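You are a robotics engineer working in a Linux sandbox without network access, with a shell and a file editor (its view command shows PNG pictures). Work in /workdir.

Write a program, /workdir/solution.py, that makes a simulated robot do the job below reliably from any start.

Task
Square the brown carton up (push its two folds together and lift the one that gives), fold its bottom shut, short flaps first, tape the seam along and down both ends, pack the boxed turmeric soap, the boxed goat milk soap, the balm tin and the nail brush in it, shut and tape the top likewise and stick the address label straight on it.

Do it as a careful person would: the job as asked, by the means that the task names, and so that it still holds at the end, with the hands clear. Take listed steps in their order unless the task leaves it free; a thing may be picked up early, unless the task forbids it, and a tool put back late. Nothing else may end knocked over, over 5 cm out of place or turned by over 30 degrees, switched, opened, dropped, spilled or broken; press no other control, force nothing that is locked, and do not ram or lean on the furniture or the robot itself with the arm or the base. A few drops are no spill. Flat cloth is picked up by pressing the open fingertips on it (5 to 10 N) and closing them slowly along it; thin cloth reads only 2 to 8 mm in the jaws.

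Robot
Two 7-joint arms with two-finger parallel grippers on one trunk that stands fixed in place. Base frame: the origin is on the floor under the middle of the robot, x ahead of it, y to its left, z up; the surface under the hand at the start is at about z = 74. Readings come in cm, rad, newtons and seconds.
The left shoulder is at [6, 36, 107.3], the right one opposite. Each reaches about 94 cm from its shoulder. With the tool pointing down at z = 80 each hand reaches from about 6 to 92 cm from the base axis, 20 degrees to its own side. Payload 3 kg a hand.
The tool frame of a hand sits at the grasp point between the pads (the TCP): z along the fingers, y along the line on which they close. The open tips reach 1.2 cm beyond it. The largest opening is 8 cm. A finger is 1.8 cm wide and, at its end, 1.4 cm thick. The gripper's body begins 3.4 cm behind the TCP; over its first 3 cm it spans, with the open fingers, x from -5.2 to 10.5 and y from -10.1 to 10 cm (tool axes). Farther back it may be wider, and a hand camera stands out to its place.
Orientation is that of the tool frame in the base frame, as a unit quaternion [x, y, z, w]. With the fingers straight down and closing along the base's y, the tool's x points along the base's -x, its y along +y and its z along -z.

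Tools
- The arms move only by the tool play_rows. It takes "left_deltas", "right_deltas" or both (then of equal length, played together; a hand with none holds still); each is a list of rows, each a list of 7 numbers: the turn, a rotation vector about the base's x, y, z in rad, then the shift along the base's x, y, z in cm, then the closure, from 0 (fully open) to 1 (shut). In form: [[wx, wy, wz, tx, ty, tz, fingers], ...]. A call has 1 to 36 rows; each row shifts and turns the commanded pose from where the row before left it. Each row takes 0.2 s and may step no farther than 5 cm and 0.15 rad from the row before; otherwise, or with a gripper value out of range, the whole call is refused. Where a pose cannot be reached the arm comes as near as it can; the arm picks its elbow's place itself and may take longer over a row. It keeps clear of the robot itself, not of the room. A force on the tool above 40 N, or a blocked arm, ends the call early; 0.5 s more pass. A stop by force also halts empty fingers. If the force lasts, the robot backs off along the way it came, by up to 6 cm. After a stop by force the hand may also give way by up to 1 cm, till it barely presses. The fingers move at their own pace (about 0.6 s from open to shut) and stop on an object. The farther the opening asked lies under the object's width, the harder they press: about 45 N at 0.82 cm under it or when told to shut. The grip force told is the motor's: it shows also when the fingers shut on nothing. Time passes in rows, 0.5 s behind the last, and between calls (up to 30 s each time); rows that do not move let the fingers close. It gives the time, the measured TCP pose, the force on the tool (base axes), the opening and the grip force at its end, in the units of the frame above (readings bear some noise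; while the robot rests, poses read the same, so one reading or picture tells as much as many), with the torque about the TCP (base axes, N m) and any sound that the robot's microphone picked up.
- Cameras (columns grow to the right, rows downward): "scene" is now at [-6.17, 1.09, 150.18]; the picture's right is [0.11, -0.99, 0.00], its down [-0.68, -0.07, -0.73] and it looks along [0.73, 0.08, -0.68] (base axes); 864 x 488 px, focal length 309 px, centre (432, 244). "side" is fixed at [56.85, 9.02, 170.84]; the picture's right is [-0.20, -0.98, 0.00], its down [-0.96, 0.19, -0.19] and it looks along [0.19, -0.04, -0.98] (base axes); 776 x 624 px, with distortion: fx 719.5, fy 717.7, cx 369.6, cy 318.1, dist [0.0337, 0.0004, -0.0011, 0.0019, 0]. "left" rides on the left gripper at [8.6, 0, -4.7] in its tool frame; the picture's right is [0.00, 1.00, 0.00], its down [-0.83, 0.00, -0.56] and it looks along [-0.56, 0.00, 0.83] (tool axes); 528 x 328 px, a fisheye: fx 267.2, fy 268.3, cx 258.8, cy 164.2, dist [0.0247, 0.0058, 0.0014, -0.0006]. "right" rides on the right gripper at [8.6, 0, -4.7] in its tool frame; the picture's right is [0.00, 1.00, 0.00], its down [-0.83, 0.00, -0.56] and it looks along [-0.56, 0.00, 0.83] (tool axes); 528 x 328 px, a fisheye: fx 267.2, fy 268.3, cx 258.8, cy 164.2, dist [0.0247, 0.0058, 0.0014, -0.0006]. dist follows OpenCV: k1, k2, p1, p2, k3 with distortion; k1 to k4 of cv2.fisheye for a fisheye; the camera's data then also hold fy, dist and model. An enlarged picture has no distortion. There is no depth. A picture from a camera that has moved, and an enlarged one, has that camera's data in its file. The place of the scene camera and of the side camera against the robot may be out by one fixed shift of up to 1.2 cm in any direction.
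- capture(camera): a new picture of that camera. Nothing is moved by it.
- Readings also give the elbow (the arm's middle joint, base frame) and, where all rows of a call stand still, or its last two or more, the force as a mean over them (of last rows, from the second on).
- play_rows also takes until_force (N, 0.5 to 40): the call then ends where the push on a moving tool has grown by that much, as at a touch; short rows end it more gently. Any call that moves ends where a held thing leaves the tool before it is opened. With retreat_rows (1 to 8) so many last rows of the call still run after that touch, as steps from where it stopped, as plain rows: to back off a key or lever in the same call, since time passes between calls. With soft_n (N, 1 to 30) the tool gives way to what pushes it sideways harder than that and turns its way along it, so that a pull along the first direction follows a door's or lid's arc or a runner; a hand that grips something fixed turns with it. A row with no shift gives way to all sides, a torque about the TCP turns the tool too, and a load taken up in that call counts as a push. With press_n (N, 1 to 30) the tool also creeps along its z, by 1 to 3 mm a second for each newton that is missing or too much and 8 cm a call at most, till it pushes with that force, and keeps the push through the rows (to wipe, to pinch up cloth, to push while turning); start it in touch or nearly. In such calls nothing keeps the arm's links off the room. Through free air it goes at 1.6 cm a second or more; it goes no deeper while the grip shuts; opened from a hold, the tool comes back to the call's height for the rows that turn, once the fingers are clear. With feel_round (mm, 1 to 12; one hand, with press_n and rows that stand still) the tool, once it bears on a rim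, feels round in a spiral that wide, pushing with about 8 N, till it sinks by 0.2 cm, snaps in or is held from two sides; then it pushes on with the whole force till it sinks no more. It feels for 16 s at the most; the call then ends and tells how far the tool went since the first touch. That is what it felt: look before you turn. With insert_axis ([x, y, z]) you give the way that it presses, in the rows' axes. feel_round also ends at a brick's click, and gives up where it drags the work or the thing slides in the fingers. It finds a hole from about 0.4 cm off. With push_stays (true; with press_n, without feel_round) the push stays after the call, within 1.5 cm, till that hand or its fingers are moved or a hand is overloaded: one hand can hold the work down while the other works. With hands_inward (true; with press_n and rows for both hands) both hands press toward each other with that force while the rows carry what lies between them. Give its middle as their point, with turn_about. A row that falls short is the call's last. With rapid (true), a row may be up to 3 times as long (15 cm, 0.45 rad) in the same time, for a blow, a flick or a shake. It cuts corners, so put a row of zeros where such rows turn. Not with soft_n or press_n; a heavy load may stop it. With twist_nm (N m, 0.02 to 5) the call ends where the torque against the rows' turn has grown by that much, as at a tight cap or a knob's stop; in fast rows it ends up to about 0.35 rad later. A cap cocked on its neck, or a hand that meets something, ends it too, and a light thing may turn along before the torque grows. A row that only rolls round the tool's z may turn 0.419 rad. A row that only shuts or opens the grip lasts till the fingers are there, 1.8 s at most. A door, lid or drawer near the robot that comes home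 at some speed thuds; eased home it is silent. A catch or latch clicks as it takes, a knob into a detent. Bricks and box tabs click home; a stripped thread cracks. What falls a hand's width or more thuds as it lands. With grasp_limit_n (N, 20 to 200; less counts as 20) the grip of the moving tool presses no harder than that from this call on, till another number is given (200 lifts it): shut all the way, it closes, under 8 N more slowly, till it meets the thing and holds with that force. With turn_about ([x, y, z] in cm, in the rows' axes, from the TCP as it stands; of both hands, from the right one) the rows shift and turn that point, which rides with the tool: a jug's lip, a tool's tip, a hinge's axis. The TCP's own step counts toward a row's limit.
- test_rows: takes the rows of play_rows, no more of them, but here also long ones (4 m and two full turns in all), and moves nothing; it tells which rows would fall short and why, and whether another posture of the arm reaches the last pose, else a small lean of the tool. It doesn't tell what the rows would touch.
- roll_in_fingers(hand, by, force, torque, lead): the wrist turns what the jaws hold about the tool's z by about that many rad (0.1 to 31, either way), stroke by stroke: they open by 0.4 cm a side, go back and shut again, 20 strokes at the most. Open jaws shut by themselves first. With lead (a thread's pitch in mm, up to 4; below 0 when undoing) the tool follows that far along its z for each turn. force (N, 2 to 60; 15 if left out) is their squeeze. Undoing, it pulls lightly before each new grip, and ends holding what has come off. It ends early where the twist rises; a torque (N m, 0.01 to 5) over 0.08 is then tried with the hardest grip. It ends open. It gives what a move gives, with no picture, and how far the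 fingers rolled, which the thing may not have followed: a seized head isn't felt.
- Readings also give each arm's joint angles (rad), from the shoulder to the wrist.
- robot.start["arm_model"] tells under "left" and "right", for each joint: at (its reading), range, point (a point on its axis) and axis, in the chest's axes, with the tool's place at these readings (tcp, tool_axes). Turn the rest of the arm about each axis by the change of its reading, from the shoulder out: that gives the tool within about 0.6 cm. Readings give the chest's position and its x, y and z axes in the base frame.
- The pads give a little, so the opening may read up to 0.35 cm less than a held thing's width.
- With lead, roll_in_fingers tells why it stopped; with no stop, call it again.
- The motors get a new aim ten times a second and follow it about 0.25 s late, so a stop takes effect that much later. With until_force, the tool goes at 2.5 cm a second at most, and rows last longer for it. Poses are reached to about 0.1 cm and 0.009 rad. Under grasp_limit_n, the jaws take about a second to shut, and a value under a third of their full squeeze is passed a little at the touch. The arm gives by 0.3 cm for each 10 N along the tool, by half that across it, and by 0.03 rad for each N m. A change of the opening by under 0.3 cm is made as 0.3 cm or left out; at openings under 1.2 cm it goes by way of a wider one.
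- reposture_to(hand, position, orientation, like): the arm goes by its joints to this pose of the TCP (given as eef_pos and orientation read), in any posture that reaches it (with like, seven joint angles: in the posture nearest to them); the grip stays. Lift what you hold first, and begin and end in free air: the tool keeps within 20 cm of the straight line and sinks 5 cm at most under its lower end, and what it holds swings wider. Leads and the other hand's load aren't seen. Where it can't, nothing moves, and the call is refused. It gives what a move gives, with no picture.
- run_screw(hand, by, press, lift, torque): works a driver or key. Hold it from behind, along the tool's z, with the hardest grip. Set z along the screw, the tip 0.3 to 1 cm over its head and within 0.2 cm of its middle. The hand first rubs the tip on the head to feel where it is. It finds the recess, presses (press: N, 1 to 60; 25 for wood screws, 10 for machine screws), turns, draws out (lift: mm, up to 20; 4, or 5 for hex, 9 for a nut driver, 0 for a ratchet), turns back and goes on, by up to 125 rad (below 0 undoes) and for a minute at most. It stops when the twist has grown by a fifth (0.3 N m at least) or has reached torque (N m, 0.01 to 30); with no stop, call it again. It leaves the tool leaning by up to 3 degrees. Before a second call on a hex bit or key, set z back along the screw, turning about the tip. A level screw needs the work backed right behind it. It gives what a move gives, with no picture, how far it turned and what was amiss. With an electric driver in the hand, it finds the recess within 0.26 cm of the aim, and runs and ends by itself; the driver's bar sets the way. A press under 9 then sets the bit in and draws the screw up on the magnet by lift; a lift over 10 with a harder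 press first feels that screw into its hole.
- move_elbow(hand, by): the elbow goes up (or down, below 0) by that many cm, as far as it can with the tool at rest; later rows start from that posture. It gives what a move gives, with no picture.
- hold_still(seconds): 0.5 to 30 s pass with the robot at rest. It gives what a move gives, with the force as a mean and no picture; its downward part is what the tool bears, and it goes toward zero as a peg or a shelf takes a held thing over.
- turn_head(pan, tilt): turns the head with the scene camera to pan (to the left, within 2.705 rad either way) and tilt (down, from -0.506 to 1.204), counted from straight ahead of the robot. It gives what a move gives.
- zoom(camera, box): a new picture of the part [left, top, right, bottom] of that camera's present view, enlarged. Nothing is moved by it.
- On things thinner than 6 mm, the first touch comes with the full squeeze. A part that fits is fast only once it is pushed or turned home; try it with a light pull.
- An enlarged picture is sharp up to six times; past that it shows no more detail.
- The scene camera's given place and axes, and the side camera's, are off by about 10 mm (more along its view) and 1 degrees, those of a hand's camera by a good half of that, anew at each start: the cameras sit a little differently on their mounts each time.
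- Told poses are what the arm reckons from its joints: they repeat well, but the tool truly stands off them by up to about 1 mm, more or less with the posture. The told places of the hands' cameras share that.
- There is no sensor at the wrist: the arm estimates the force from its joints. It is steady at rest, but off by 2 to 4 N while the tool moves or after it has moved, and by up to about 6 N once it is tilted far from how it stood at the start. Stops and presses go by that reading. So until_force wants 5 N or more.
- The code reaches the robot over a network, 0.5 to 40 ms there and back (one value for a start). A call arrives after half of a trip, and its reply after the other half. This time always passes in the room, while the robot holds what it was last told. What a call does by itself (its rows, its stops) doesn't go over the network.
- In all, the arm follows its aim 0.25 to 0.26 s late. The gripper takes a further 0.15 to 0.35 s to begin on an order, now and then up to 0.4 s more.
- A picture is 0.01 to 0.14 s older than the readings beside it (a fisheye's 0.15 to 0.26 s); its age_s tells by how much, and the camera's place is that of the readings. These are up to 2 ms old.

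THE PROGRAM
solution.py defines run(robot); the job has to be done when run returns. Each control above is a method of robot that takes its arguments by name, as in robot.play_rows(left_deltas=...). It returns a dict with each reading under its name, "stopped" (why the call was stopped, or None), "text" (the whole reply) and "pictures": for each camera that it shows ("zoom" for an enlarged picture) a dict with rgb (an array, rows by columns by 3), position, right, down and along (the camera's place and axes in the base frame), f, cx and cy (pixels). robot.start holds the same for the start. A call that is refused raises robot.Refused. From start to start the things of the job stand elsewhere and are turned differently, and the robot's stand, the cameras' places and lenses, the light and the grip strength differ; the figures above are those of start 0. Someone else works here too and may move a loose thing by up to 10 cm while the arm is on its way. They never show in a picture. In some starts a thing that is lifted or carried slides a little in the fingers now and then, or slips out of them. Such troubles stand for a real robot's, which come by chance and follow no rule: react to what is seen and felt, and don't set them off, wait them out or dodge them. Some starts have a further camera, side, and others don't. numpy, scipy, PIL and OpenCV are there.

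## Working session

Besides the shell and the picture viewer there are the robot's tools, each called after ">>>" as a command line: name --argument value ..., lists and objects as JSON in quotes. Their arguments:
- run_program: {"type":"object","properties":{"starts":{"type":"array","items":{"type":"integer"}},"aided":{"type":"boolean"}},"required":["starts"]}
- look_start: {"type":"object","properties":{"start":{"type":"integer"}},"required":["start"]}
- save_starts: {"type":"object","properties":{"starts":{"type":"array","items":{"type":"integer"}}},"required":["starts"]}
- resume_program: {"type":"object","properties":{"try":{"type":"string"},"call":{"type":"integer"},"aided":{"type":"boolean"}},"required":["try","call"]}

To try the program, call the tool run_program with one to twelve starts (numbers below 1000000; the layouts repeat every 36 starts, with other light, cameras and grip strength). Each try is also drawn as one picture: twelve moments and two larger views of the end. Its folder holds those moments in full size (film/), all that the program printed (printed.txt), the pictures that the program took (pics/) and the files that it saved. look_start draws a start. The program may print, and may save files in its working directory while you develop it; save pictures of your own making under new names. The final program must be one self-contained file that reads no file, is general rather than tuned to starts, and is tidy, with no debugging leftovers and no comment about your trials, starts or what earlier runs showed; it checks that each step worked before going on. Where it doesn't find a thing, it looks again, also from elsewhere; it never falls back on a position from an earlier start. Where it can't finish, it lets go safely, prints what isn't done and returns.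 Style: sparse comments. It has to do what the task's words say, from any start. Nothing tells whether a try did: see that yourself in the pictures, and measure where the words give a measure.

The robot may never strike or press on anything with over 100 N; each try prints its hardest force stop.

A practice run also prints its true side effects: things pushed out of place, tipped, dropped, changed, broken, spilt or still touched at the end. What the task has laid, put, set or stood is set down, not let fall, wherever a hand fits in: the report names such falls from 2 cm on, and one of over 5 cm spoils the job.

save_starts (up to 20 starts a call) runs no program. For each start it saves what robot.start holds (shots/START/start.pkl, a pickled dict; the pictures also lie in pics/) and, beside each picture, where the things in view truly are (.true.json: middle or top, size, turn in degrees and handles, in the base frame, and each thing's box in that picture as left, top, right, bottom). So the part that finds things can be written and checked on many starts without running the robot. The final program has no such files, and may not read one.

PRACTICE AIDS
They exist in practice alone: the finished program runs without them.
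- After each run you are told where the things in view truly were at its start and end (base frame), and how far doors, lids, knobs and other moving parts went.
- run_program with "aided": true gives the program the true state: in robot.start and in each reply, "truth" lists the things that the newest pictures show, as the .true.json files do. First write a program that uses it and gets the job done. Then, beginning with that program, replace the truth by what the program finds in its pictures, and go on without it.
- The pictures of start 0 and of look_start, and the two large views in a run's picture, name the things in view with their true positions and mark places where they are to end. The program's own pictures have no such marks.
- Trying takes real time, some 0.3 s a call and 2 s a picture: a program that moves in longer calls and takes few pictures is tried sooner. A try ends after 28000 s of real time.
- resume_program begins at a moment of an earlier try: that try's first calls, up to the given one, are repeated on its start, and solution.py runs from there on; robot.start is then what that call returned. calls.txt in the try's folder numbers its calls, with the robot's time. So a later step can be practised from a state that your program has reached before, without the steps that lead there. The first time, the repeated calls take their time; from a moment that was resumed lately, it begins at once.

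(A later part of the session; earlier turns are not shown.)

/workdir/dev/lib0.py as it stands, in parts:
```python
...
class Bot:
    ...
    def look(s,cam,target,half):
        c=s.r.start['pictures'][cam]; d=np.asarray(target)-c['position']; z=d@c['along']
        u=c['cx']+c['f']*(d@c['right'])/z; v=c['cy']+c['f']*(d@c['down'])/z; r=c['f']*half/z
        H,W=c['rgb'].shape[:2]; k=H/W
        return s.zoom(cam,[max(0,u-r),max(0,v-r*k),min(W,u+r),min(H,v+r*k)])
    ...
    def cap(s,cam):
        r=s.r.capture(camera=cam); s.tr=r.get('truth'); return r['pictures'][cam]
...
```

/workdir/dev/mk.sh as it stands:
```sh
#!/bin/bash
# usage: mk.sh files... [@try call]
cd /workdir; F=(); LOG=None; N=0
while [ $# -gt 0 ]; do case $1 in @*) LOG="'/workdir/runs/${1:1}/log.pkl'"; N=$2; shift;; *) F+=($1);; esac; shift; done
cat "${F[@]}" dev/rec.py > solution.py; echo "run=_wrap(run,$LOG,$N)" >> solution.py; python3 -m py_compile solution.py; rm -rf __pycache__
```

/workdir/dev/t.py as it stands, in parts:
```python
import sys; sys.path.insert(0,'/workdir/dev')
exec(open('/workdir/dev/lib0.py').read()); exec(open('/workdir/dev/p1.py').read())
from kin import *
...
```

```bash
cd /workdir; cat dev/p1.py; echo -------; cat dev/e.py
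```

```text
EDGE=54
def run(robot):
    b=Bot(robot)
    C,ex,ey=start_carton(robot)
    HL=lambda ey:frame(-Z,x=ey); HR=lambda ey:frame(-Z,x=-ey)
    def pts(C,ey,h): return C+5*ey+Z*(2.0+h),C-15*ey+Z*(2.45+h)
    l,r=pts(C,ey,8); b.go(left=(l,HL(ey),1),right=(r,HR(ey),1),w=.14)
    l,r=pts(C,ey,.7); b.go(left=(l,),right=(r,),v=1.5); b.show()
    l,r=pts(C,ey,-.9); b.go(left=(l,),right=(r,),v=.4); b.show()
    C1=A(EDGE+8.2,2,74)
    l,r=pts(C1,Y,-.9); b.go(left=(l,HL(Y)),right=(r,HR(Y)),v=.7); b.show()
    l,r=pts(C1,Y,3); b.go(left=(l,),right=(r,),v=1)
    C,ex,ey,a=lying(b)
    g=.4
    def poses(tl,zl,tr,zr):
        RL=rot(ex,-tl)@HL(ey); RR=rot(ex,tr)@HR(ey)
        el=C+11*ey; el[2]=zl; er=C-26*ey; er[2]=zr
        return el-RL@A(-.9,0,1.2),RL,er-RR@A(-.9,0,1.2),RR
    pl,RL,pr,RR=poses(8,74.28,-8,74.6)
    b.go(left=[(pl+ey+3*Z,RL,g),(pl+ey+.5*Z,),(pl+ey,)],right=[(pr-ey+3*Z,RR,g),(pr-ey+.5*Z,),(pr-ey,)],v=1.5); b.show()
    pl,RL,pr,RR=poses(8,74.28,8,74.82)
    b.go(left=(pl+.6*ey,RL),right=(pr-.6*ey,RR),v=1)
    b.go(left=(pl-.4*ey,),right=(pr+.4*ey,),v=.3)
    for o in (.5,.8,1.1,1.4,1.7):
        b.go(left=(pl-o*ey,),right=(pr+o*ey+1.5*Z,),v=.3); _,_,_,a=lying(b,o)
        if a>4: break
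    def at(a): t=np.radians(a); return (pr+ey*(15-15*np.cos(t))+Z*(15*np.sin(t)-.52+.4),)
    b.go(left=(pl-.1*ey,),right=[(at(8)[0]+.3*ey,)],v=.5)
    b.go(right=[at(x) for x in range(12,53,4)],v=1.1); lying(b,'top')
    b.last=robot.hold_still(seconds=6); lying(b,'held')
    b.go(right=[at(x) for x in range(48,19,-4)]+[(at(18)[0]-2*ey,)],v=1.1)
    b.go(left=[(pl+.7*ey+2*Z,),(pl+4*ey+22*Z,)],right=[(at(18)[0]-3*ey+3*Z,),(A(50,-20,98),)])
    C,ex,ey,a=lying(b,'rel')
    M=C-11*ey+.35*Z
    def pinch(a,back=0,s=4.0):
        t=np.radians(a); u=-ey*np.cos(t)+Z*np.sin(t); n=np.cross(ex,-u)
        n=ey*np.sin(t)+Z*np.cos(t)
        return (M+s*u-.175*n-ex*(12.2-1.0+back),frame(ex,x=u))
    p,R=pinch(a,5)
    b.repo('right',p+A(0,-3,17),pinch(60)[1],like=[0.78,0.6,0.06,2.48,-2.31,1.66,0.4]); b.show(); print(b.q('right'))
    b.go(right=[(p+8*Z,R),(p,R,.7)],w=.14); b.show(); print(b.q('right'))
    b.go(right=pinch(a),v=1); b.cap('right'); b.go(right=(None,None,1)); b.show()
    b.go(right=[pinch(x) for x in np.linspace(a,90,12)],w=.12); lying(b,90); print(b.q('right'))
    b.go(right=[pinch(x) for x in np.linspace(90,133,8)],w=.12); lying(b,133); print(b.q('right'),b.last['right_ft_torque'],b.last['right_width'])
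    b.last=robot.hold_still(seconds=12); lying(b,'held')
    sh=lambda x,dy:(pinch(x)[0]+dy*ey,pinch(x)[1])
    b.go(right=[pinch(x) for x in np.linspace(133,90,8)]+[sh(90,-3)],w=.1,v=1); state(b,'back')
    b.go(right=(None,None,.6))
    p,R=sh(90,-3); b.go(right=(p-4.5*ex,),left=(A(48,36,105),)); C,ex,ey,a=lying(b,'out')
    R=frame(ex,x=-ey); p=C-11.0*ex+15.5*Z
    b.go(right=[(p-4.5*ex,R,.5)],w=.14); b.go(right=(p,),v=1.2); b.go(right=(None,None,1)); b.show(); print(b.q('right'))
    Cc=C+7.85*Z; off=R.T@(Cc-p); R0=R
    def hold(c,Q): return (c-Q@R0@off,Q@R0)
    G1=A(65.5,-4,86.3)
    W=[hold(Cc+4*Z,np.eye(3))]+[hold(Cc+(G1-Cc)*u+Z*(4+4*np.sin(np.pi*u)),rot(Z,-108*u**2)@rot(Y,90*u)) for u in np.linspace(0,1,13)[1:]]
    b.go(right=W,v=2,w=.12); state(b,'air'); print(b.q('right'),b.last['right_elbow'])
    Q=rot(Z,-108)@rot(Y,90)
    b.go(right=[hold(G1+1.2*Z,Q),hold(G1+.1*Z,Q)],v=.7); b.show()
    b.go(right=(None,None,.5)); b.go(right=(b.p['right']+A(0,0,5),))
    G,u,v=standing(b,'free')
    zh=86.4+4.45
    G,u,v=close_flaps(b,G,u,v,86.4)
    tape(b,G,u,v,86.4)
    flip(b)
def many(W): return {h:[w[h] for w in W] for h in SIDES}
def close_flaps(b,G,u,v,zc):
    zh=zc+4.45; zl=zc+4.8
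    def sf(a,h,w=8,lam=18):
        o={}
        for hd,n,x,l in (('left',u,v,lam),('right',-u,-v,0)):
            Q=rot(np.cross(Z,n),-l); R=Q@frame(-Z,x=x)
            o[hd]=(G-11.2*n+a*n+(zh+h)*Z+Q@(1.2*Z-w/2*n),R,1-w/8)
        return o
    for n in (u,-u):
        H=G-11.2*n+zh*Z; R=frame(-Z,x=-v)
        def at(f,r=7.25): t=np.radians(f); return (H+r*np.cos(t)*Z+7.5*np.sin(t)*n+1.2*Z,R,1)
        b.go(right=[(b.p['right']*A(1,1,0)+(zh+11)*Z,),at(0,9.5)],w=.14)
        b.go(right=[at(f) for f in (0,5,10,15,20,30,40,50,60,68)],v=.6); b.last=b.r.hold_still(seconds=1)
    b.go(right=[(b.p['right']+5*Z,),sf(1.6,8.5)['right']]); G,u,v=standing(b,'dragged')
    b.go(**sf(1.6,8.5),w=.14)
    for W in (((1.7,5.4),(2.7,4.4),(2.8,2),(2.6,0)),((2.2,-2),(1.6,-3.8))):
        b.go(**many([sf(*w) for w in W]),v=.6); state(b,W[-1])
    b.last=b.r.hold_still(seconds=4)
    b.go(**many([sf(2.2,-1),sf(2.2,9.5)]),v=1.5); G,u,v=standing(b,'up')
    def lf(f,r,gam=38,du=-2,gap=1.35):
        o={}; t=np.radians(f); g=np.radians(gam)
        for h,s in (('left',1),('right',-1)):
            R=frame(-s*v*np.cos(g)-Z*np.sin(g),x=s*v*np.sin(g)-Z*np.cos(g))
            c=G+du*u+s*v*(7.67-r*np.sin(t)+gap*np.cos(t))+Z*(zl+r*np.cos(t)+gap*np.sin(t))
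            o[h]=(c-R@A(0,0,.3),R,.4)
        return o
    b.go(left=[(A(50,22,106),)]); b.go(**lf(0,9,gap=9),w=.14)
    b.go(**lf(0,5.5,gap=2.5))
    b.go(**many([lf(*w) for w in ((15,5.5),(30,5.2),(50,4.5),(70,4),(80,3.6),(94,3.6))]),v=.5); state(b,'shut')
    b.last=b.r.hold_still(seconds=4)
    b.go(**many([lf(60,4.5),lf(30,5,gap=3),lf(20,7,gap=8)]),v=1.5)
    return standing(b,'rel')
def tape(b,G,u,v,zc):
    zt=zc+5.0
    def hold(a,h,lean=35):
        R=rot(v,-lean)@frame(-Z,x=-u); return (G+a*u+(zt+h)*Z-R@A(.9,0,1.2),R,0)
    b.go(right=(A(62,-36,98),DOWN,.3),w=.14); b.cap('side'); t=[t for t in b.tr if 'gun' in t['name']][0]
    b.go(left=[hold(-3,8)],w=.14); b.go(left=hold(-3,-.6),v=.6); state(b,'held'); print(b.q('left'))
    G,u,v=standing(b,'again')
    Rg=rot(Z,t['yaw']); pg=A(*t['handles'][0])+Rg@A(4,0,0)
    def gs(tag):
        for c in ('side',):
            b.cap(c); t=[t for t in b.tr if 'gun' in t['name']]
            if t: break
        if not t: print(tag,'no gun',b.last['right_width']); return
        t=t[0]; R=b.R['right']; p=b.pos('right')
        print(tag,'handle',R.T@(A(*t['handles'][0])-p),'centre',R.T@(A(*t['centre'])-p),b.last['right_width'],b.last['right_gripper_force'],b.force('right'),b.last['right_ft_torque'])
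    b.go(right=[(pg+8*Z,Rg@DOWN)]); b.go(right=(pg,),v=1.2); b.go(right=(None,None,1)); gs('grip')
    def gun(a,z,beta):
        t=np.radians(beta); x=u*np.cos(t)-Z*np.sin(t); y=u*np.sin(t)+Z*np.cos(t)
        return (G+a*u+(zt+z)*Z-19.5*x+3.45*y,frame(v,x=-x))
    b.go(right=[(pg+2*Z,)],v=.6); p,R=gun(15,3,88)
    b.go(right=[(pg+6*Z,),(A(64,-36,104),),(p-18*v,R),(p,)],v=2,w=.1); gs('there')
    def st(tag):
        T,_=state(b,tag,quiet=True); t=[t for t in b.tr if 'gun' in t['name']]
        c=T.get('inside') or {}; x=b.R['right']; m=Rot.from_quat(b.last['right_orientation']).as_matrix()
        F=b.force('right'); Fl=b.force('left')
        print(tag,'F',A(F@u,F@v,F[2]),'M %.2f'%(np.array(b.last['right_ft_torque'])@v),'w',b.last['right_width'],'Fl',A(Fl@u,Fl@v,Fl[2]),c.get('top'),c.get('yaw'),[round(T[k]['now']) for k in sorted(T) if 'bottom' in k],t and t[0]['foot_top_z'],[x['name'] for x in b.tr if 'tape' in x['name'] and 'gun' not in x['name'] and 'mat' not in x['name']])
    b.go(right=gun(14.5,-5,94),left=hold(-3,-1.2),v=1); st('by'); G,u,v=standing(b)
    for a in (13,12.6,12.3,12,11.7):
        b.go(right=gun(a,-5,94),v=.3); st(a)
    b.go(right=gun(11.7,-1,94),v=.4); st('top')
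    b.go(right=[gun(11.7,-.3,94),gun(11.5,.4,94),gun(11,.7,92),gun(10,.8,90)],v=.3); st('corner')
    for a in (8,6):
        b.go(right=gun(a,.75,88),v=.5); st(a)
    def side(a,w,h,gam=55):
        g=np.radians(gam); R=frame(-v*np.cos(g)-Z*np.sin(g),x=v*np.sin(g)-Z*np.cos(g))
        return (G+a*u+w*v+(zt+h)*Z-R@A(.9,0,1.2),R,.5)
    b.go(left=hold(-3,2),v=.7); st('lifted')
    b.go(left=[(hold(-4,4)[0]+6*v,),side(-2,11,4),side(0,5.8,1.5)],w=.14); st('side'); b.cap('left'); print(b.q('left'))
    b.go(left=side(0,5.8,-.8),v=.5); st('pressed')
    for a,be in ((0,80),(-5,72),(-10,60)):
        b.go(right=gun(a,.75,be),v=.8); st(a)
    b.look('side',G+zt*Z,18)
    b.go(right=[gun(-11.3,.8,62),gun(-12.4,1.0,58),gun(-13.3,.3,45),gun(-13.6,-1,28)],v=.6,w=.06); st('corner'); print(b.q('right'))
    for a in (-13.1,-12.8,-12.5,-12.3):
        b.go(right=gun(a,-1,28),v=.3); st(a)
    for z in (-4,-7):
        b.go(right=gun(a,z,28),v=.5); st(z)
    b.look('scene',G-11*u+zt*Z,16)
    for be in (40,44,47,50,53):
        b.go(right=gun(a-.3,-7,be),v=1,w=.05); snap='snap' in b.last['text']; st(be)
        if snap: break
    b.go(right=gun(-16,-6,be),v=.6); st('away')
    p,R=gun(-16,-2,be)
    b.go(right=[(p-14*v+5*u,R),(A(60,-38,96),Rg@DOWN),(pg+5*Z,)],v=2,w=.1); b.go(right=(pg+.05*Z,),v=.6); b.go(right=(None,None,.3)); b.go(right=(pg+14*Z,))
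    b.go(left=[side(0,7,3),side(-3,16,10)]); state(b,'done'); b.look('scene',G-11*u+(zt-4)*Z,14)
def clasp(G,a,pitch,half,gam=9,g=.55):
    f=np.cross(a,Z); t,k=np.radians([pitch,gam]); w=-Z*np.cos(t)+f*np.sin(t); o={}
    for h,s in (('left',1),('right',-1)):
        R=frame(-s*a*np.cos(k)+w*np.sin(k),x=-s*a*np.sin(k)-w*np.cos(k)); o[h]=(G+s*a*half-R@A(.9,0,1.2),R,g)
    return o
def centre(b,tag=''):
    T,a=state(b,tag); P={k:A(*T[k]['centre']) for k in ('','back wall','left wall','right wall') if k in T}
    if 'left wall' in P and 'right wall' in P: return (P['left wall']+P['right wall'])/2
    if '' in P and 'back wall' in P: return (P['']+P['back wall'])/2
    print('no centre',list(T))
def flip(b):
    G,u,v=standing(b); c=centre(b); print(c)
    def sq(tag):
        print(tag,'squeeze %.1f'%((b.force('left')-b.force('right'))@v/2),b.force('left'),b.force('right'),b.q('left'),b.q('right'))
    if b.R['left'][2,0]<.3: b.go(left=[(A(60,24,102),DOWN),(A(62,20,102),frame(-Z,x=-v))],right=[(A(58,-30,100),DOWN),(A(58,-26,102),frame(-Z,x=Y))],w=.14)
    b.go(**clasp(c+8*Z,v,20,14),w=.14)
    box=np.array([[a,z] for a in (-11.35,11.35) for z in (7.4,-10.0)])
    P=c*A(1,1,0)+84.0*Z
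    for p0,goal,t0 in ((48,A(63,-3,0),0),(62,A(66,-4,0),90)):
        b.go(**clasp(P,v,p0,9.2),w=.14); sq('open')
        b.go(**clasp(P,v,p0,7.45),v=.3); sq('shut')
        W=[]
        for k in np.linspace(0,1,10):
            t=np.radians(t0+90*k); low=(-box[:,0]*np.sin(t)+box[:,1]*np.cos(t)).min()
            q=P+(goal-P)*k; q[2]=74-low+1.5; W.append(clasp(q,v,p0-90*k,7.45))
        b.go(**many(W[:5]),v=1.2,w=.08); sq('mid'); state(b)
        b.go(**many(W[5:]),v=1.2,w=.08); sq('end'); state(b)
        P=q-1.5*Z; b.go(**clasp(P,v,p0-90,7.45),v=.4); b.go(**clasp(P,v,p0-90,9.2),v=.6); state(b,'set')
    b.go(**clasp(P+5*Z,v,-20,12)); b.go(**clasp(P+20*Z,v,0,18,40)); print(centre(b,'up')); b.look('scene',P,20)
def find(b,key,cams):
    for c in cams:
        b.cap(c); t=[t for t in b.tr if key in t['name']]
        if t: return t[0]

def flare(b,G,u,v,top=100):
    zl=83.8
    def fl(f,r,gam=72,off=.9):
        o={}; t=np.radians(f); g=np.radians(gam)
        for h,s in (('left',1),('right',-1)):
            R=frame(-s*v*np.cos(g)-Z*np.sin(g),x=s*v*np.sin(g)-Z*np.cos(g))
            c=G+s*v*(7.67+r*np.sin(t)-off*np.cos(t))+Z*(zl+r*np.cos(t)+off*np.sin(t))
            o[h]=(c-R@A(0,0,.5),R,.6)
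        return o
    b.go(left=[(A(62,20,104),frame(-Z,x=-v)),(A(60,22,104),DOWN)],right=[(A(58,-26,104),frame(-Z,x=Y)),(A(58,-28,104),DOWN)],w=.14)
    b.go(**fl(0,12,85,2.2),w=.14); b.go(**fl(0,6.3,85,2.2),v=1); state(b,'in')
    b.go(**many([fl(f,6.0,85,1.1) for f in (5,20,40,60)]),v=.7); state(b,60)
    b.go(**many([fl(f,5.6,85,1.0) for f in (80,top)]),v=.7); b.last=b.r.hold_still(seconds=4); state(b,top)
    b.go(**many([fl(70,5.6,85,1.5),fl(45,6,85,2),fl(20,14,85,2)]),v=1.2); state(b,'flared')
-------
EDGE=54
def run(robot):
    b=Bot(robot)
    C,ex,ey=start_carton(robot)
    HL=lambda ey:frame(-Z,x=ey); HR=lambda ey:frame(-Z,x=-ey)
    def pts(C,ey,h): return C+5*ey+Z*(2.0+h),C-15*ey+Z*(2.45+h)
    l,r=pts(C,ey,8); b.go(left=(l,HL(ey),1),right=(r,HR(ey),1),w=.14)
    l,r=pts(C,ey,.7); b.go(left=(l,),right=(r,),v=1.5); b.show()
    l,r=pts(C,ey,-.9); b.go(left=(l,),right=(r,),v=.4); b.show()
    C1=A(EDGE+8.2,2,74)
    l,r=pts(C1,Y,-.9); b.go(left=(l,HL(Y)),right=(r,HR(Y)),v=.7); b.show()
    l,r=pts(C1,Y,3); b.go(left=(l,),right=(r,),v=1)
    C,ex,ey,a=lying(b)
    g=.4
    def poses(tl,zl,tr,zr):
        RL=rot(ex,-tl)@HL(ey); RR=rot(ex,tr)@HR(ey)
        el=C+11*ey; el[2]=zl; er=C-26*ey; er[2]=zr
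        return el-RL@A(-.9,0,1.2),RL,er-RR@A(-.9,0,1.2),RR
    pl,RL,pr,RR=poses(8,74.28,-8,74.6)
    b.go(left=[(pl+ey+3*Z,RL,g),(pl+ey+.5*Z,),(pl+ey,)],right=[(pr-ey+3*Z,RR,g),(pr-ey+.5*Z,),(pr-ey,)],v=1.5); b.show()
    pl,RL,pr,RR=poses(8,74.28,8,74.82)
    b.go(left=(pl+.6*ey,RL),right=(pr-.6*ey,RR),v=1)
    b.go(left=(pl-.4*ey,),right=(pr+.4*ey,),v=.3)
    for o in (.5,.8,1.1,1.4,1.7):
        b.go(left=(pl-o*ey,),right=(pr+o*ey+1.5*Z,),v=.3); _,_,_,a=lying(b,o)
        if a>4: break
    def at(a): t=np.radians(a); return (pr+ey*(15-15*np.cos(t))+Z*(15*np.sin(t)-.52+.4),)
    b.go(left=(pl-.1*ey,),right=[(at(8)[0]+.3*ey,)],v=.5)
    b.go(right=[at(x) for x in range(12,53,4)],v=1.1); lying(b,'top')
    b.last=robot.hold_still(seconds=6); lying(b,'held')
    b.go(right=[at(x) for x in range(48,19,-4)]+[(at(18)[0]-2*ey,)],v=1.1)
    b.go(left=[(pl+.7*ey+2*Z,),(pl+4*ey+22*Z,)],right=[(at(18)[0]-3*ey+3*Z,),(A(50,-20,98),)])
    C,ex,ey,a=lying(b,'rel')
    M=C-11*ey+.35*Z
    def pinch(a,back=0,s=4.0):
        t=np.radians(a); u=-ey*np.cos(t)+Z*np.sin(t); n=np.cross(ex,-u)
        n=ey*np.sin(t)+Z*np.cos(t)
        return (M+s*u-.175*n-ex*(12.2-1.0+back),frame(ex,x=u))
    p,R=pinch(a,5)
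    b.repo('right',p+A(0,-3,17),pinch(60)[1],like=[0.78,0.6,0.06,2.48,-2.31,1.66,0.4]); b.show(); print(b.q('right'))
    b.go(right=[(p+8*Z,R),(p,R,.7)],w=.14); b.show(); print(b.q('right'))
    b.go(right=pinch(a),v=1); b.cap('right'); b.go(right=(None,None,1)); b.show()
    b.go(right=[pinch(x) for x in np.linspace(a,90,12)],w=.12); lying(b,90); print(b.q('right'))
    b.go(right=[pinch(x) for x in np.linspace(90,133,8)],w=.12); lying(b,133); print(b.q('right'),b.last['right_ft_torque'],b.last['right_width'])
    b.last=robot.hold_still(seconds=12); lying(b,'held')
    sh=lambda x,dy:(pinch(x)[0]+dy*ey,pinch(x)[1])
    b.go(right=[pinch(x) for x in np.linspace(133,90,8)]+[sh(90,-3)],w=.1,v=1); state(b,'back')
    b.go(right=(None,None,.6))
    p,R=sh(90,-3); b.go(right=(p-4.5*ex,),left=(A(48,36,105),)); C,ex,ey,a=lying(b,'out')
    R=frame(ex,x=-ey); p=C-11.0*ex+15.5*Z
    b.go(right=[(p-4.5*ex,R,.5)],w=.14); b.go(right=(p,),v=1.2); b.go(right=(None,None,1)); b.show(); print(b.q('right'))
    Cc=C+7.85*Z; off=R.T@(Cc-p); R0=R
    def hold(c,Q): return (c-Q@R0@off,Q@R0)
    G1=A(65.5,-4,86.3)
    W=[hold(Cc+4*Z,np.eye(3))]+[hold(Cc+(G1-Cc)*u+Z*(4+4*np.sin(np.pi*u)),rot(Z,-108*u**2)@rot(Y,90*u)) for u in np.linspace(0,1,13)[1:]]
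    b.go(right=W,v=2,w=.12); state(b,'air'); print(b.q('right'),b.last['right_elbow'])
    Q=rot(Z,-108)@rot(Y,90)
    b.go(right=[hold(G1+1.2*Z,Q),hold(G1+.1*Z,Q)],v=.7); b.show()
    b.go(right=(None,None,.5)); b.go(right=(b.p['right']+A(0,0,5),))
    G,u,v=standing(b,'free')
    zh=86.4+4.45
    G,u,v=close_flaps(b,G,u,v,86.4)
    tape(b,G,u,v,86.4)
    flip(b)
def many(W): return {h:[w[h] for w in W] for h in SIDES}
def close_flaps(b,G,u,v,zc):
    zh=zc+4.45; zl=zc+4.8
    def sf(a,h,w=8,lam=18):
        o={}
        for hd,n,x,l in (('left',u,v,lam),('right',-u,-v,0)):
            Q=rot(np.cross(Z,n),-l); R=Q@frame(-Z,x=x)
            o[hd]=(G-11.2*n+a*n+(zh+h)*Z+Q@(1.2*Z-w/2*n),R,1-w/8)
        return o
    for n in (u,-u):
        H=G-11.2*n+zh*Z; R=frame(-Z,x=-v)
        def at(f,r=7.25): t=np.radians(f); return (H+r*np.cos(t)*Z+7.5*np.sin(t)*n+1.2*Z,R,1)
        b.go(right=[(b.p['right']*A(1,1,0)+(zh+11)*Z,),at(0,9.5)],w=.14)
        b.go(right=[at(f) for f in (0,5,10,15,20,30,40,50,60,68)],v=.6); b.last=b.r.hold_still(seconds=1)
    b.go(right=[(b.p['right']+5*Z,),sf(1.6,8.5)['right']]); G,u,v=standing(b,'dragged')
    b.go(**sf(1.6,8.5),w=.14)
    for W in (((1.7,5.4),(2.7,4.4),(2.8,2),(2.6,0)),((2.2,-2),(1.6,-3.8))):
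        b.go(**many([sf(*w) for w in W]),v=.6); state(b,W[-1])
    b.last=b.r.hold_still(seconds=4)
    b.go(**many([sf(2.2,-1),sf(2.2,9.5)]),v=1.5); G,u,v=standing(b,'up')
    def lf(f,r,gam=38,du=-2,gap=1.35):
        o={}; t=np.radians(f); g=np.radians(gam)
        for h,s in (('left',1),('right',-1)):
            R=frame(-s*v*np.cos(g)-Z*np.sin(g),x=s*v*np.sin(g)-Z*np.cos(g))
            c=G+du*u+s*v*(7.67-r*np.sin(t)+gap*np.cos(t))+Z*(zl+r*np.cos(t)+gap*np.sin(t))
            o[h]=(c-R@A(0,0,.3),R,.4)
        return o
    b.go(left=[(A(50,22,106),)]); b.go(**lf(0,9,gap=9),w=.14)
    b.go(**lf(0,5.5,gap=2.5))
    b.go(**many([lf(*w) for w in ((15,5.5),(30,5.2),(50,4.5),(70,4),(80,3.6),(94,3.6))]),v=.5); state(b,'shut')
    b.last=b.r.hold_still(seconds=4)
    b.go(**many([lf(60,4.5),lf(30,5,gap=3),lf(20,7,gap=8)]),v=1.5)
    return standing(b,'rel')
def tape(b,G,u,v,zc):
    zt=zc+5.0
    def hold(a,h,lean=35):
        R=rot(v,-lean)@frame(-Z,x=-u); return (G+a*u+(zt+h)*Z-R@A(.9,0,1.2),R,0)
    b.go(right=(A(62,-36,98),DOWN,.3),w=.14); b.cap('side'); t=[t for t in b.tr if 'gun' in t['name']][0]
    b.go(left=[hold(-3,8)],w=.14); b.go(left=hold(-3,-.6),v=.6); state(b,'held'); print(b.q('left'))
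    G,u,v=standing(b,'again')
    Rg=rot(Z,t['yaw']); pg=A(*t['handles'][0])+Rg@A(4,0,0)
    def gs(tag):
        for c in ('side',):
            b.cap(c); t=[t for t in b.tr if 'gun' in t['name']]
            if t: break
        if not t: print(tag,'no gun',b.last['right_width']); return
        t=t[0]; R=b.R['right']; p=b.pos('right')
        print(tag,'handle',R.T@(A(*t['handles'][0])-p),'centre',R.T@(A(*t['centre'])-p),b.last['right_width'],b.last['right_gripper_force'],b.force('right'),b.last['right_ft_torque'])
    b.go(right=[(pg+8*Z,Rg@DOWN)]); b.go(right=(pg,),v=1.2); b.go(right=(None,None,1)); gs('grip')
    def gun(a,z,beta):
        t=np.radians(beta); x=u*np.cos(t)-Z*np.sin(t); y=u*np.sin(t)+Z*np.cos(t)
        return (G+a*u+(zt+z)*Z-19.5*x+3.45*y,frame(v,x=-x))
    b.go(right=[(pg+2*Z,)],v=.6); p,R=gun(15,3,88)
    b.go(right=[(pg+6*Z,),(A(64,-36,104),),(p-18*v,R),(p,)],v=2,w=.1); gs('there')
    def st(tag):
        T,_=state(b,tag,quiet=True); t=[t for t in b.tr if 'gun' in t['name']]
        c=T.get('inside') or {}; x=b.R['right']; m=Rot.from_quat(b.last['right_orientation']).as_matrix()
        F=b.force('right'); Fl=b.force('left')
        print(tag,'F',A(F@u,F@v,F[2]),'M %.2f'%(np.array(b.last['right_ft_torque'])@v),'w',b.last['right_width'],'Fl',A(Fl@u,Fl@v,Fl[2]),c.get('top'),c.get('yaw'),[round(T[k]['now']) for k in sorted(T) if 'bottom' in k],t and t[0]['foot_top_z'],[x['name'] for x in b.tr if 'tape' in x['name'] and 'gun' not in x['name'] and 'mat' not in x['name']])
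    b.go(right=gun(14.5,-5,94),left=hold(-3,-1.2),v=1); st('by'); G,u,v=standing(b)
    for a in (13,12.6,12.3,12,11.7):
        b.go(right=gun(a,-5,94),v=.3); st(a)
    b.go(right=gun(11.7,-1,94),v=.4); st('top')
    b.go(right=[gun(11.7,-.3,94),gun(11.5,.4,94),gun(11,.7,92),gun(10,.8,90)],v=.3); st('corner')
    for a in (8,6):
        b.go(right=gun(a,.75,88),v=.5); st(a)
    def side(a,w,h,gam=55):
        g=np.radians(gam); R=frame(-v*np.cos(g)-Z*np.sin(g),x=v*np.sin(g)-Z*np.cos(g))
        return (G+a*u+w*v+(zt+h)*Z-R@A(.9,0,1.2),R,.5)
    b.go(left=hold(-3,2),v=.7); st('lifted')
    b.go(left=[(hold(-4,4)[0]+6*v,),side(-2,11,4),side(0,5.8,1.5)],w=.14); st('side'); b.cap('left'); print(b.q('left'))
    b.go(left=side(0,5.8,-.8),v=.5); st('pressed')
    for a,be in ((0,80),(-5,72),(-10,60)):
        b.go(right=gun(a,.75,be),v=.8); st(a)
    b.look('side',G+zt*Z,18)
    b.go(right=[gun(-11.3,.8,62),gun(-12.4,1.0,58),gun(-13.3,.3,45),gun(-13.6,-1,28)],v=.6,w=.06); st('corner'); print(b.q('right'))
    for a in (-13.1,-12.8,-12.5,-12.3):
        b.go(right=gun(a,-1,28),v=.3); st(a)
    for z in (-4,-7):
        b.go(right=gun(a,z,28),v=.5); st(z)
    b.look('scene',G-11*u+zt*Z,16)
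    for be in (40,44,47,50,53):
        b.go(right=gun(a-.3,-7,be),v=1,w=.05); snap='snap' in b.last['text']; st(be)
        if snap: break
    b.go(right=gun(-16,-6,be),v=.6); st('away')
    p,R=gun(-16,-2,be)
    b.go(right=[(p-14*v+5*u,R),(A(60,-38,96),Rg@DOWN),(pg+5*Z,)],v=2,w=.1); b.go(right=(pg+.05*Z,),v=.6); b.go(right=(None,None,.3)); b.go(right=(pg+14*Z,))
    b.go(left=[side(0,7,3),side(-3,16,10)]); state(b,'done'); b.look('scene',G-11*u+(zt-4)*Z,14)
def clasp(G,a,pitch,half,gam=9,g=.55):
    f=np.cross(a,Z); t,k=np.radians([pitch,gam]); w=-Z*np.cos(t)+f*np.sin(t); o={}
    for h,s in (('left',1),('right',-1)):
        R=frame(-s*a*np.cos(k)+w*np.sin(k),x=-s*a*np.sin(k)-w*np.cos(k)); o[h]=(G+s*a*half-R@A(.9,0,1.2),R,g)
    return o
def centre(b,tag=''):
    T,a=state(b,tag); P={k:A(*T[k]['centre']) for k in ('','back wall','left wall','right wall') if k in T}
    if 'left wall' in P and 'right wall' in P: return (P['left wall']+P['right wall'])/2
    if '' in P and 'back wall' in P: return (P['']+P['back wall'])/2
    print('no centre',list(T))
def flip(b):
    G,u,v=standing(b); c=centre(b); print(c)
    def sq(tag):
        print(tag,'squeeze %.1f'%((b.force('left')-b.force('right'))@v/2),b.force('left'),b.force('right'),b.q('left'),b.q('right'))
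    if b.R['left'][2,0]<.3: b.go(left=[(A(60,24,102),DOWN),(A(62,20,102),frame(-Z,x=-v))],right=[(A(58,-30,100),DOWN),(A(58,-26,102),frame(-Z,x=Y))],w=.14)
    b.go(**clasp(c+8*Z,v,20,14),w=.14)
    box=np.array([[a,z] for a in (-11.35,11.35) for z in (7.4,-10.0)])
    P=c*A(1,1,0)+84.0*Z
    for p0,goal,t0 in ((48,A(63,-3,0),0),(62,A(66,-4,0),90)):
        b.go(**clasp(P,v,p0,9.2),w=.14); sq('open')
        b.go(**clasp(P,v,p0,7.45),v=.3); sq('shut')
        W=[]
        for k in np.linspace(0,1,10):
            t=np.radians(t0+90*k); low=(-box[:,0]*np.sin(t)+box[:,1]*np.cos(t)).min()
            q=P+(goal-P)*k; q[2]=74-low+1.5; W.append(clasp(q,v,p0-90*k,7.45))
        b.go(**many(W[:5]),v=1.2,w=.08); sq('mid'); state(b)
        b.go(**many(W[5:]),v=1.2,w=.08); sq('end'); state(b)
        P=q-1.5*Z; b.go(**clasp(P,v,p0-90,7.45),v=.4); b.go(**clasp(P,v,p0-90,9.2),v=.6); state(b,'set')
    b.go(**clasp(P+5*Z,v,-20,12)); b.go(**clasp(P+20*Z,v,0,18,40)); print(centre(b,'up')); b.look('scene',P,20)
def find(b,key,cams):
    for c in cams:
        b.cap(c); t=[t for t in b.tr if key in t['name']]
        if t: return t[0]

def flare(b,G,u,v,top=100):
    zl=83.8
    def fl(f,r,gam=72,off=.9):
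        o={}; t=np.radians(f); g=np.radians(gam)
        for h,s in (('left',1),('right',-1)):
            R=frame(-s*v*np.cos(g)-Z*np.sin(g),x=s*v*np.sin(g)-Z*np.cos(g))
            c=G+s*v*(7.67+r*np.sin(t)-off*np.cos(t))+Z*(zl+r*np.cos(t)+off*np.sin(t))
            o[h]=(c-R@A(0,0,.5),R,.6)
        return o
    b.go(left=[(A(62,20,104),frame(-Z,x=-v)),(A(60,22,104),DOWN)],right=[(A(58,-26,104),frame(-Z,x=Y)),(A(58,-28,104),DOWN)],w=.14)
    b.go(**fl(0,12,85,2.2),w=.14); b.go(**fl(0,6.3,85,2.2),v=1); state(b,'in')
    b.go(**many([fl(f,6.0,85,1.1) for f in (5,20,40,60)]),v=.7); state(b,60)
    b.go(**many([fl(f,5.6,85,1.0) for f in (80,top)]),v=.7); b.last=b.r.hold_still(seconds=4); state(b,top)
    b.go(**many([fl(70,5.6,85,1.5),fl(45,6,85,2),fl(20,14,85,2)]),v=1.2); state(b,'flared')

def run(robot):
    b=Bot(robot); b.g={'left':.5,'right':.5}
    flip(b); G,u,v=standing(b); G=centre(b)*A(1,1,0); flare(b,G,u,v); b.look('scene',G+80*Z,22)
```

```bash
cd /workdir; python3 - <<'E'
s=open('dev/lib0.py').read()
s=s.replace("c=s.r.start['pictures'][cam]; d=","c=s.cap(cam); d=")
open('dev/lib0.py','w').write(s)
E
dev/mk.sh dev/lib0.py dev/e.py; cat dev/rec.py; cat dev/cam.py; cat dev/kin.py; ls runs | tail -5; ls shots/0 shots/0/pics
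```

```text
import pickle as _pk, os as _os
class _Rec:
    """dev only: logs replies; on a resume, replays the logged ones first"""
    def __init__(s,robot,log=None,n=0):
        s._r=robot; s.Refused=robot.Refused; s._old=[]; s._n=n; s._k=0; s._f=open('log.pkl','wb'); s.start=robot.start; s._warned=False
        if log:
            f=open(log,'rb')
            while True:
                try: s._old.append(_pk.load(f))
                except EOFError: break
            s.start=s._old.pop(0)
        _pk.dump(s.start,s._f)
    @property
    def replaying(s): return s._k<s._n
    def __getattr__(s,name):
        def call(**kw):
            if s._k<s._n:
                nm,okw,r=s._old.pop(0)
                assert nm==name,('replay differs',s._k+1,nm,name)
                if not s._warned and not _same(okw,kw): _print('!! replay args differ at call',s._k+1,name); s._warned=True
            else:
                try: r=getattr(s._r,name)(**kw)
                except s.Refused as e: r=('refused',str(e))
            s._k+=1
            _pk.dump((name,kw,r),s._f); s._f.flush()
            if isinstance(r,tuple): raise s.Refused(r[1])
            return r
        return call
def _same(a,b):
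    if set(a)!=set(b): return False
    for k in a:
        try:
            if np.shape(a[k])!=np.shape(b[k]) or not np.allclose(a[k],b[k],atol=2e-2): return False
        except TypeError:
            if a[k]!=b[k]: return False
    return True
_print=print
_REC=[None]
def print(*a,**k):
    r=_REC[0]
    if r is not None and r.replaying: return
    _print(f'[{r._k if r else 0}]',*a,**k,flush=True)
def _wrap(fn,log,n):
    def run(robot):
        _REC[0]=_Rec(robot,log,n); fn(_REC[0])
    return run
import numpy as np, cv2, json, pickle
def load(png):
    c=json.load(open(png[:-4]+'.json'))
    for k in ('position','right','down','along','dist'):
        if k in c: c[k]=np.array(c[k],float)
    c['rgb']=cv2.imread(png)[:,:,::-1].copy(); return c
def logs(name):
    f=open(f'/workdir/runs/{name}/log.pkl','rb'); L=[]
    while True:
        try: L.append(pickle.load(f))
        except EOFError: return L
def project(c,P):
    d=np.asarray(P,float)-c['position']; z=np.maximum(d@c['along'],1e-3); x=d@c['right']/z; y=d@c['down']/z
    if c.get('model')=='fisheye':
        r=np.maximum(np.hypot(x,y),1e-9); t=np.arctan(r); k=c['dist']; t2=t*t
        s=t*(1+t2*(k[0]+t2*(k[1]+t2*(k[2]+t2*k[3]))))/r; x,y=x*s,y*s
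    elif 'dist' in c:
        k=c['dist']; r2=x*x+y*y; s=1+r2*(k[0]+r2*(k[1]+r2*k[4]))
        x,y=x*s+2*k[2]*x*y+k[3]*(r2+2*x*x),y*s+k[2]*(r2+2*y*y)+2*k[3]*x*y
    return np.stack([c['cx']+c['f']*x,c['cy']+c.get('fy',c['f'])*y],-1)
def ray(c,u,v):
    d=c['along']+c['right']*(u-c['cx'])/c['f']+c['down']*(v-c['cy'])/c['f']; return d/np.linalg.norm(d)
def hit(c,u,v,z):
    d=ray(c,u,v); return c['position']+d*(z-c['position'][2])/d[2]
def ortho(c,o,e1,e2,r1,r2,k=20,grid=True):
    """picture right=e1, up=e2, ranges r1,r2 in cm about o"""
    a=np.arange(r1[0]*k,r1[1]*k)/k; b=np.arange(r2[1]*k,r2[0]*k,-1)/k
    P=np.asarray(o,float)+a[None,:,None]*np.asarray(e1,float)+b[:,None,None]*np.asarray(e2,float)
    uv=project(c,P).astype(np.float32); im=cv2.remap(c['rgb'][:,:,::-1].copy(),uv[...,0],uv[...,1],cv2.INTER_CUBIC)
    if grid:
        g=im.copy(); st=1 if k>=25 else 2 if k>=12 else 5
        for i in range(int(np.ceil(r1[0]/st))*st,int(r1[1])+1,st):
            x=int((i-r1[0])*k); cv2.line(g,(x,0),(x,im.shape[0]),(255,255,0),1)
        for i in range(int(np.ceil(r2[0]/st))*st,int(r2[1])+1,st):
            y=int((r2[1]-i)*k); cv2.line(g,(0,y),(im.shape[1],y),(255,255,0),1)
        im=cv2.addWeighted(im,.75,g,.25,0)
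        for i in range(int(np.ceil(r1[0]/st))*st,int(r1[1])+1,st): cv2.putText(im,str(i),(int((i-r1[0])*k)-6,12),0,.38,(0,255,255),1)
        for i in range(int(np.ceil(r2[0]/st))*st,int(r2[1])+1,st): cv2.putText(im,str(i),(1,int((r2[1]-i)*k)+4),0,.38,(0,255,255),1)
    return im
import numpy as np, pickle
from scipy.spatial.transform import Rotation as Rot
def rv2m(v):
    t=np.sqrt(v@v)
    if t<1e-12: return np.eye(3)
    k=v/t; K=np.array([[0,-k[2],k[1]],[k[2],0,-k[0]],[-k[1],k[0],0]])
    return np.eye(3)+np.sin(t)*K+(1-np.cos(t))*K@K
def m2rv(R):
    v=np.array([R[2,1]-R[1,2],R[0,2]-R[2,0],R[1,0]-R[0,1]])/2; s=np.sqrt(v@v); c=(np.trace(R)-1)/2
    if s<1e-6: return v if c>0 else Rot.from_matrix(R).as_rotvec()
    return v/s*np.arctan2(s,c)
class Arm:
    def __init__(s,m,chest=(0,0,107.3)):
        s.at=np.array(m['at']); s.lim=np.array(m['range']); s.pt=np.array(m['point'])+chest
        s.ax=np.array(m['axis']); s.ax/=np.linalg.norm(s.ax,axis=1)[:,None]
        s.tcp=np.array(m['tcp'])+chest; s.R0=Rot.from_matrix(np.array(m['tool_axes']).T).as_matrix()
    def fk(s,q):
        R=np.eye(3); t=np.zeros(3); P=np.zeros((7,3)); Ax=np.zeros((7,3))
        for i in range(7):
            P[i]=R@s.pt[i]+t; Ax[i]=R@s.ax[i]
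            Q=rv2m(s.ax[i]*(q[i]-s.at[i])); t=R@(s.pt[i]-Q@s.pt[i])+t; R=R@Q
        return R@s.tcp+t,R@s.R0,P,Ax
    def ik(s,p,R,q,n=60,null=0.0,pref=None):
        q=np.array(q,float); mid=s.lim.mean(1); half=(s.lim[:,1]-s.lim[:,0])/2
        for it in range(n):
            t,Q,P,Ax=s.fk(q)
            e=np.r_[(p-t)/30,m2rv(R@Q.T)]
            J=np.vstack([np.cross(Ax,t-P).T/30,Ax.T])
            en=np.linalg.norm(e)
            if en<3e-4 and (null==0 or it>n*0.6): break
            Ji=J.T@np.linalg.inv(J@J.T+(1e-3+0.02*min(en,1)**2)*np.eye(6))
            dq=Ji@e
            if null and it<n*0.6:
                u=(q-mid)/half; g=-u**5*2 if pref is None else pref-q
                dq+=null*(g-Ji@(J@g))
            dq*=min(1,0.4/max(np.abs(dq).max(),1e-9))
            q=np.clip(q+dq,s.lim[:,0],s.lim[:,1])
        t,Q,P,Ax=s.fk(q)
        return q,np.linalg.norm(p-t)+30*np.linalg.norm(m2rv(R@Q.T))
    def margin(s,q):
        m=np.minimum(q-s.lim[:,0],s.lim[:,1]-q); m[3]=min(q[3]-0.467,s.lim[3,1]-q[3]); return m
def arms(st=None):
    if st is None: st=pickle.load(open('/workdir/shots/0/start.pkl','rb'))
    return {h:Arm(st['arm_model'][h]) for h in ('left','right')}
def follow(arm,q,poses,null=0.15,step=6):
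    """walks poses [(p,R)], gives list of (q,err)"""
    out=[]; p0,R0=arm.fk(q)[:2]
    for p,R in [x[:2] for x in poses]:
        rv=m2rv(R@R0.T); n=int(max(np.linalg.norm(p-p0)/step,np.linalg.norm(rv)/0.25))+1; worst=0; mm=9
        for k in range(1,n+1):
            q,e=arm.ik(p0+(p-p0)*k/n,rv2m(rv*k/n)@R0,q,n=20,null=null); worst=max(worst,e); mm=min(mm,arm.margin(q).min())
        out.append((q,worst,mm)); p0,R0=p,R
    return out
def report(arm,q,poses,tag=''):
    o=follow(arm,q,poses)
    for i,(q,e,m) in enumerate(o):
        P=arm.fk(q)[2]; print(tag,i,q.round(2),'err %.1f marg %.2f'%(e,m),'elb',P[3].round(0),'wr',P[5].round(0))
    return o[-1][0]
045_start26
046_start26
047_start26
048_start26
049_start26
shots/0:
pics
start.pkl

shots/0/pics:
000_left.json
000_left.png
000_left.true.json
000_right.json
000_right.png
000_right.true.json
000_scene.json
000_scene.png
000_scene.true.json
000_side.json
000_side.png
000_side.true.json
```

>>> resume_program --try "047_start26" --call 178 --aided true

```text
start 26: the program ran to its end; ended at 333 s after 41 calls; force stops 0; side effects: none; picture: runs/050_start26/film.png
truly, at the start (base frame, cm): brown carton middle [68.6, -0.9, 74.2], turned -103.0 degrees; boxed turmeric soap middle [62.9, 23.7, 75.8], turned -96.0 degrees; brown carton inside top [64.5, 0.1, 81.8], turned -103.0 degrees; boxed goat milk soap middle [64.6, 35.6, 75.8], turned -91.0 degrees; balm tin middle [72.7, 21.8, 75.8], turned -98.0 degrees; nail brush middle [74.8, 33.6, 75.9], turned -104.0 degrees; address label middle [88.2, 23.1, 81.5], turned -93.0 degrees; brown carton back bottom flap middle [56.7, -13.5, 75.1], turned to 0.0 degrees (shut 90.0, open 0.0); brown carton front bottom flap middle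 [60.2, 1.1, 74.2], turned to 0.0 degrees (shut 90.0, open 0.0); brown carton right bottom flap middle [56.3, -17.0, 74.4], turned to -0.0 degrees (shut 90.0, open 0.0); brown carton left bottom flap middle [61.4, 4.4, 74.8], turned to 0.0 degrees (shut 90.0, open 0.0); brown carton back wall middle [65.1, -15.5, 75.1], turned to 178.0 degrees (shut 90.0, open 0.0); brown carton left wall middle [69.4, 2.5, 74.8], turned to 2.0 degrees (shut 90.0, open 0.0); brown carton back top flap middle [73.5, -17.5, 75.1], turned to 0.0 degrees (shut 90.0, open 0.0); goods mat middle [68.9, 28.9, 74.2], turned -98.0 degrees; brown carton front top flap middle [77.0, -2.9, 74.2], turned to 0.0 degrees (shut 90.0, open 0.0)
truly, at the end (base frame, cm): brown carton middle [68.3, 3.3, 79.0], turned -18.0 degrees; boxed turmeric soap middle [62.9, 23.7, 75.8], turned -96.0 degrees; brown carton inside top [66.0, -4.0, 74.8], turned -18.0 degrees; boxed goat milk soap middle [64.6, 35.6, 75.8], turned -91.0 degrees; balm tin middle [72.7, 21.8, 75.8], turned -98.0 degrees; nail brush middle [74.8, 33.6, 75.9], turned -104.0 degrees; address label middle [88.2, 23.1, 81.5], turned -93.0 degrees; brown carton back top flap middle [63.3, -14.6, 85.9], turned to -56.5 degrees (shut 90.0, open 0.0); brown carton front top flap middle [69.3, 6.3, 86.0], turned to -55.3 degrees (shut 90.0, open 0.0); brown carton right top flap middle [76.9, -7.5, 87.2], turned to 0.1 degrees (shut 90.0, open 0.0); brown carton left top flap middle [55.6, -0.7, 87.2], turned to 0.0 degrees (shut 90.0, open 0.0); brown carton back wall middle [64.2, -11.5, 79.0], turned to 92.5 degrees (shut 90.0, open 0.0); brown carton right wall middle [76.9, -7.6, 79.0], turned to 87.5 degrees (shut 90.0, open 0.0);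 brown carton left wall middle [55.6, -0.7, 79.0], turned to 87.5 degrees (shut 90.0, open 0.0); brown carton back bottom flap middle [65.4, -7.9, 74.2], turned to 90.2 degrees (shut 90.0, open 0.0); brown carton front bottom flap middle [67.2, -0.3, 74.2], turned to 90.3 degrees (shut 90.0, open 0.0)
truly, parts that move: brown carton back bottom flap turns from 90 (shut) to 0 (open) degrees: 0 at the start, 0 to 90.2 on the way, 90.2 at the end; brown carton front bottom flap turns from 90 (shut) to 0 (open) degrees: 0 at the start, 0 to 90.3 on the way, 90.3 at the end; brown carton right bottom flap turns from 90 (shut) to 0 (open) degrees: -0 at the start, -0 to 90.3 on the way, 90 at the end; brown carton left bottom flap turns from 90 (shut) to 0 (open) degrees: 0 at the start, 0 to 93 on the way, 90.8 at the end; brown carton back wall turns from 90 (shut) to 0 (open) degrees: 178 at the start, 92.5 to 178 on the way, 92.5 at the end; brown carton left wall turns from 90 (shut) to 0 (open) degrees: 2 at the start, 2 to 87.5 on the way, 87.5 at the end; brown carton back top flap turns from 90 (shut) to 0 (open) degrees: 0 at the start, -98.9 to 0.5 on the way, -56.5 at the end; brown carton front top flap turns from 90 (shut) to 0 (open) degrees: 0 at the start, -96.9 to 0.6 on the way, -55.3 at the end
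9, 3.7, 92.1] 164.0 90 Fl [0.6 8.1 0.7] Fr [-5.9 -2.7  1.2]
[8] end squeeze 7.7 [-0.4 10.7  1.1] [-6.  -3.6  1.2] [-0.23  1.05  0.52  1.46  0.93  1.39  1.56] [-0.41  0.7   0.56  2.13  1.61  1.05  1.1 ]
[9]  th 87.4 kB90 kT0 fB90 fT1 lB93 lT-0 rB90 | in None None | c [67.8, 3.7, 86.6] -69.0 91 Fl [-0.4 10.7  1.1] Fr [-6.  -3.6  1.2]
[12] set th 87.4 kB90 kT0 fB90 fT1 lB92 lT-0 rB90 | in None None | c [67.8, 3.6, 85.4] -108.0 93 Fl [-4.4  1.5  2.6] Fr [-3.   3.3  0.9]
[13] open squeeze -0.8 [-3.7  1.2  1.8] [-3.6  2.8  2.6] [-0.47  1.15  0.8   1.63  0.9   1.06 -0.31] [-0.39  0.69  0.52  2.2   1.94  1.07 -0.92]
[14] shut squeeze 8.4 [-0.8 10.1  2.9] [-7.6 -5.3  3.6] [-0.46  1.14  0.81  1.64  0.91  1.04 -0.31] [-0.37  0.7   0.53  2.18  1.96  1.06 -0.93]
[15] mid squeeze 8.0 [-5.9 11.1  1.6] [-4.7 -6.1  1.5] [-0.36  1.04  0.7   1.57  0.92  1.15  0.46] [-0.4   0.62  0.58  2.16  1.83  0.97 -0.07]
[16]  th 87.4 kB90 kT0 fB90 fT1 lB92 lT0 rB90 | in None None | c [68.5, 3.4, 87.0] -18.0 90 Fl [-5.9 11.1  1.6] Fr [-4.7 -6.1  1.5]
[17] end squeeze 7.5 [-2.9  9.6  3.8] [-3.2 -5.9  2.6] [-0.18  1.22  0.53  1.26  0.87  1.37  1.35] [-0.38  0.83  0.52  2.    1.59  1.01  0.85]
[18]  th 87.5 kB90 kT0 fB90 fT1 lB91 rB90 | in [65.7, -3.9, 76.1] -18.0 | c [68.2, 3.4, 80.2] -18.0 90 Fl [-2.9  9.6  3.8] Fr [-3.2 -5.9  2.6]
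[21] set th 87.5 kB90 kT0 fB90 fT1 lB91 rB90 | in [66.0, -4.0, 74.8] -18.0 | c [68.3, 3.3, 79.0] -18.0 90 Fl [-3.5 -0.3  1.8] Fr [-2.1  4.3  3.2]
[24] up th 87.5 kB90 kT0 fB90 fT1 lT0 rT0 | in [66.0, -4.0, 74.8] -18.0 | c [68.3, 3.3, 79.0] -18.0 90 Fl [-2.3  1.5  1. ] Fr [-2.4  2.4  1.1]
[24] [66.25 -4.1  79.  ]
[27]  th 87.5 kB90 kT0 fB90 fT1 lT0 rT0 | in [66.0, -4.0, 74.8] -18.0 | c [68.3, 3.3, 79.0] -18.0 90 Fl [-2.3  1.5  1. ] Fr [-2.4  2.4  1.1]
[28]  th 87.5 kB90 kT0 fB90 fT1 lT0 rT0 | in [66.0, -4.0, 74.8] -18.0 | c [68.3, 3.3, 79.0] -18.0 90 Fl [-2.3  1.5  1. ] Fr [-2.4  2.4  1.1]
[32] in th 87.5 kB90 kT0 fB90 fT1 lT0 rB90 rT0 | in None None | c [68.3, 3.3, 79.0] -18.0 90 Fl [-0.9 -0.7  1.1] Fr [-1.2  1.6  0.4]
[34] 60 th 87.5 kB90 kT-61 fB90 fT-59 lT0 rT0 | in [65.9, -4.0, 74.8] -18.0 | c [68.3, 3.3, 79.0] -18.0 90 Fl [-2.2 -4.3  1.8] Fr [1.7 6.4 4.8]
[37] 100 th 87.5 kB90 kT-99 fB90 fT-97 lB91 lT0 rB90 rT0 | in [66.0, -4.0, 74.8] -18.0 | c [68.3, 3.3, 79.0] -18.0 90 Fl [-0.2 -2.6  4.6] Fr [0.  3.6 7.4]
[39] flared th 87.5 kB90 kT-56 fB90 fT-55 lT0 rT0 | in [66.0, -4.0, 74.8] -18.0 | c [68.3, 3.3, 79.0] -18.0 90 Fl [-0.1  1.2 -0.9] Fr [-0.3  2.7 -0.2]
```

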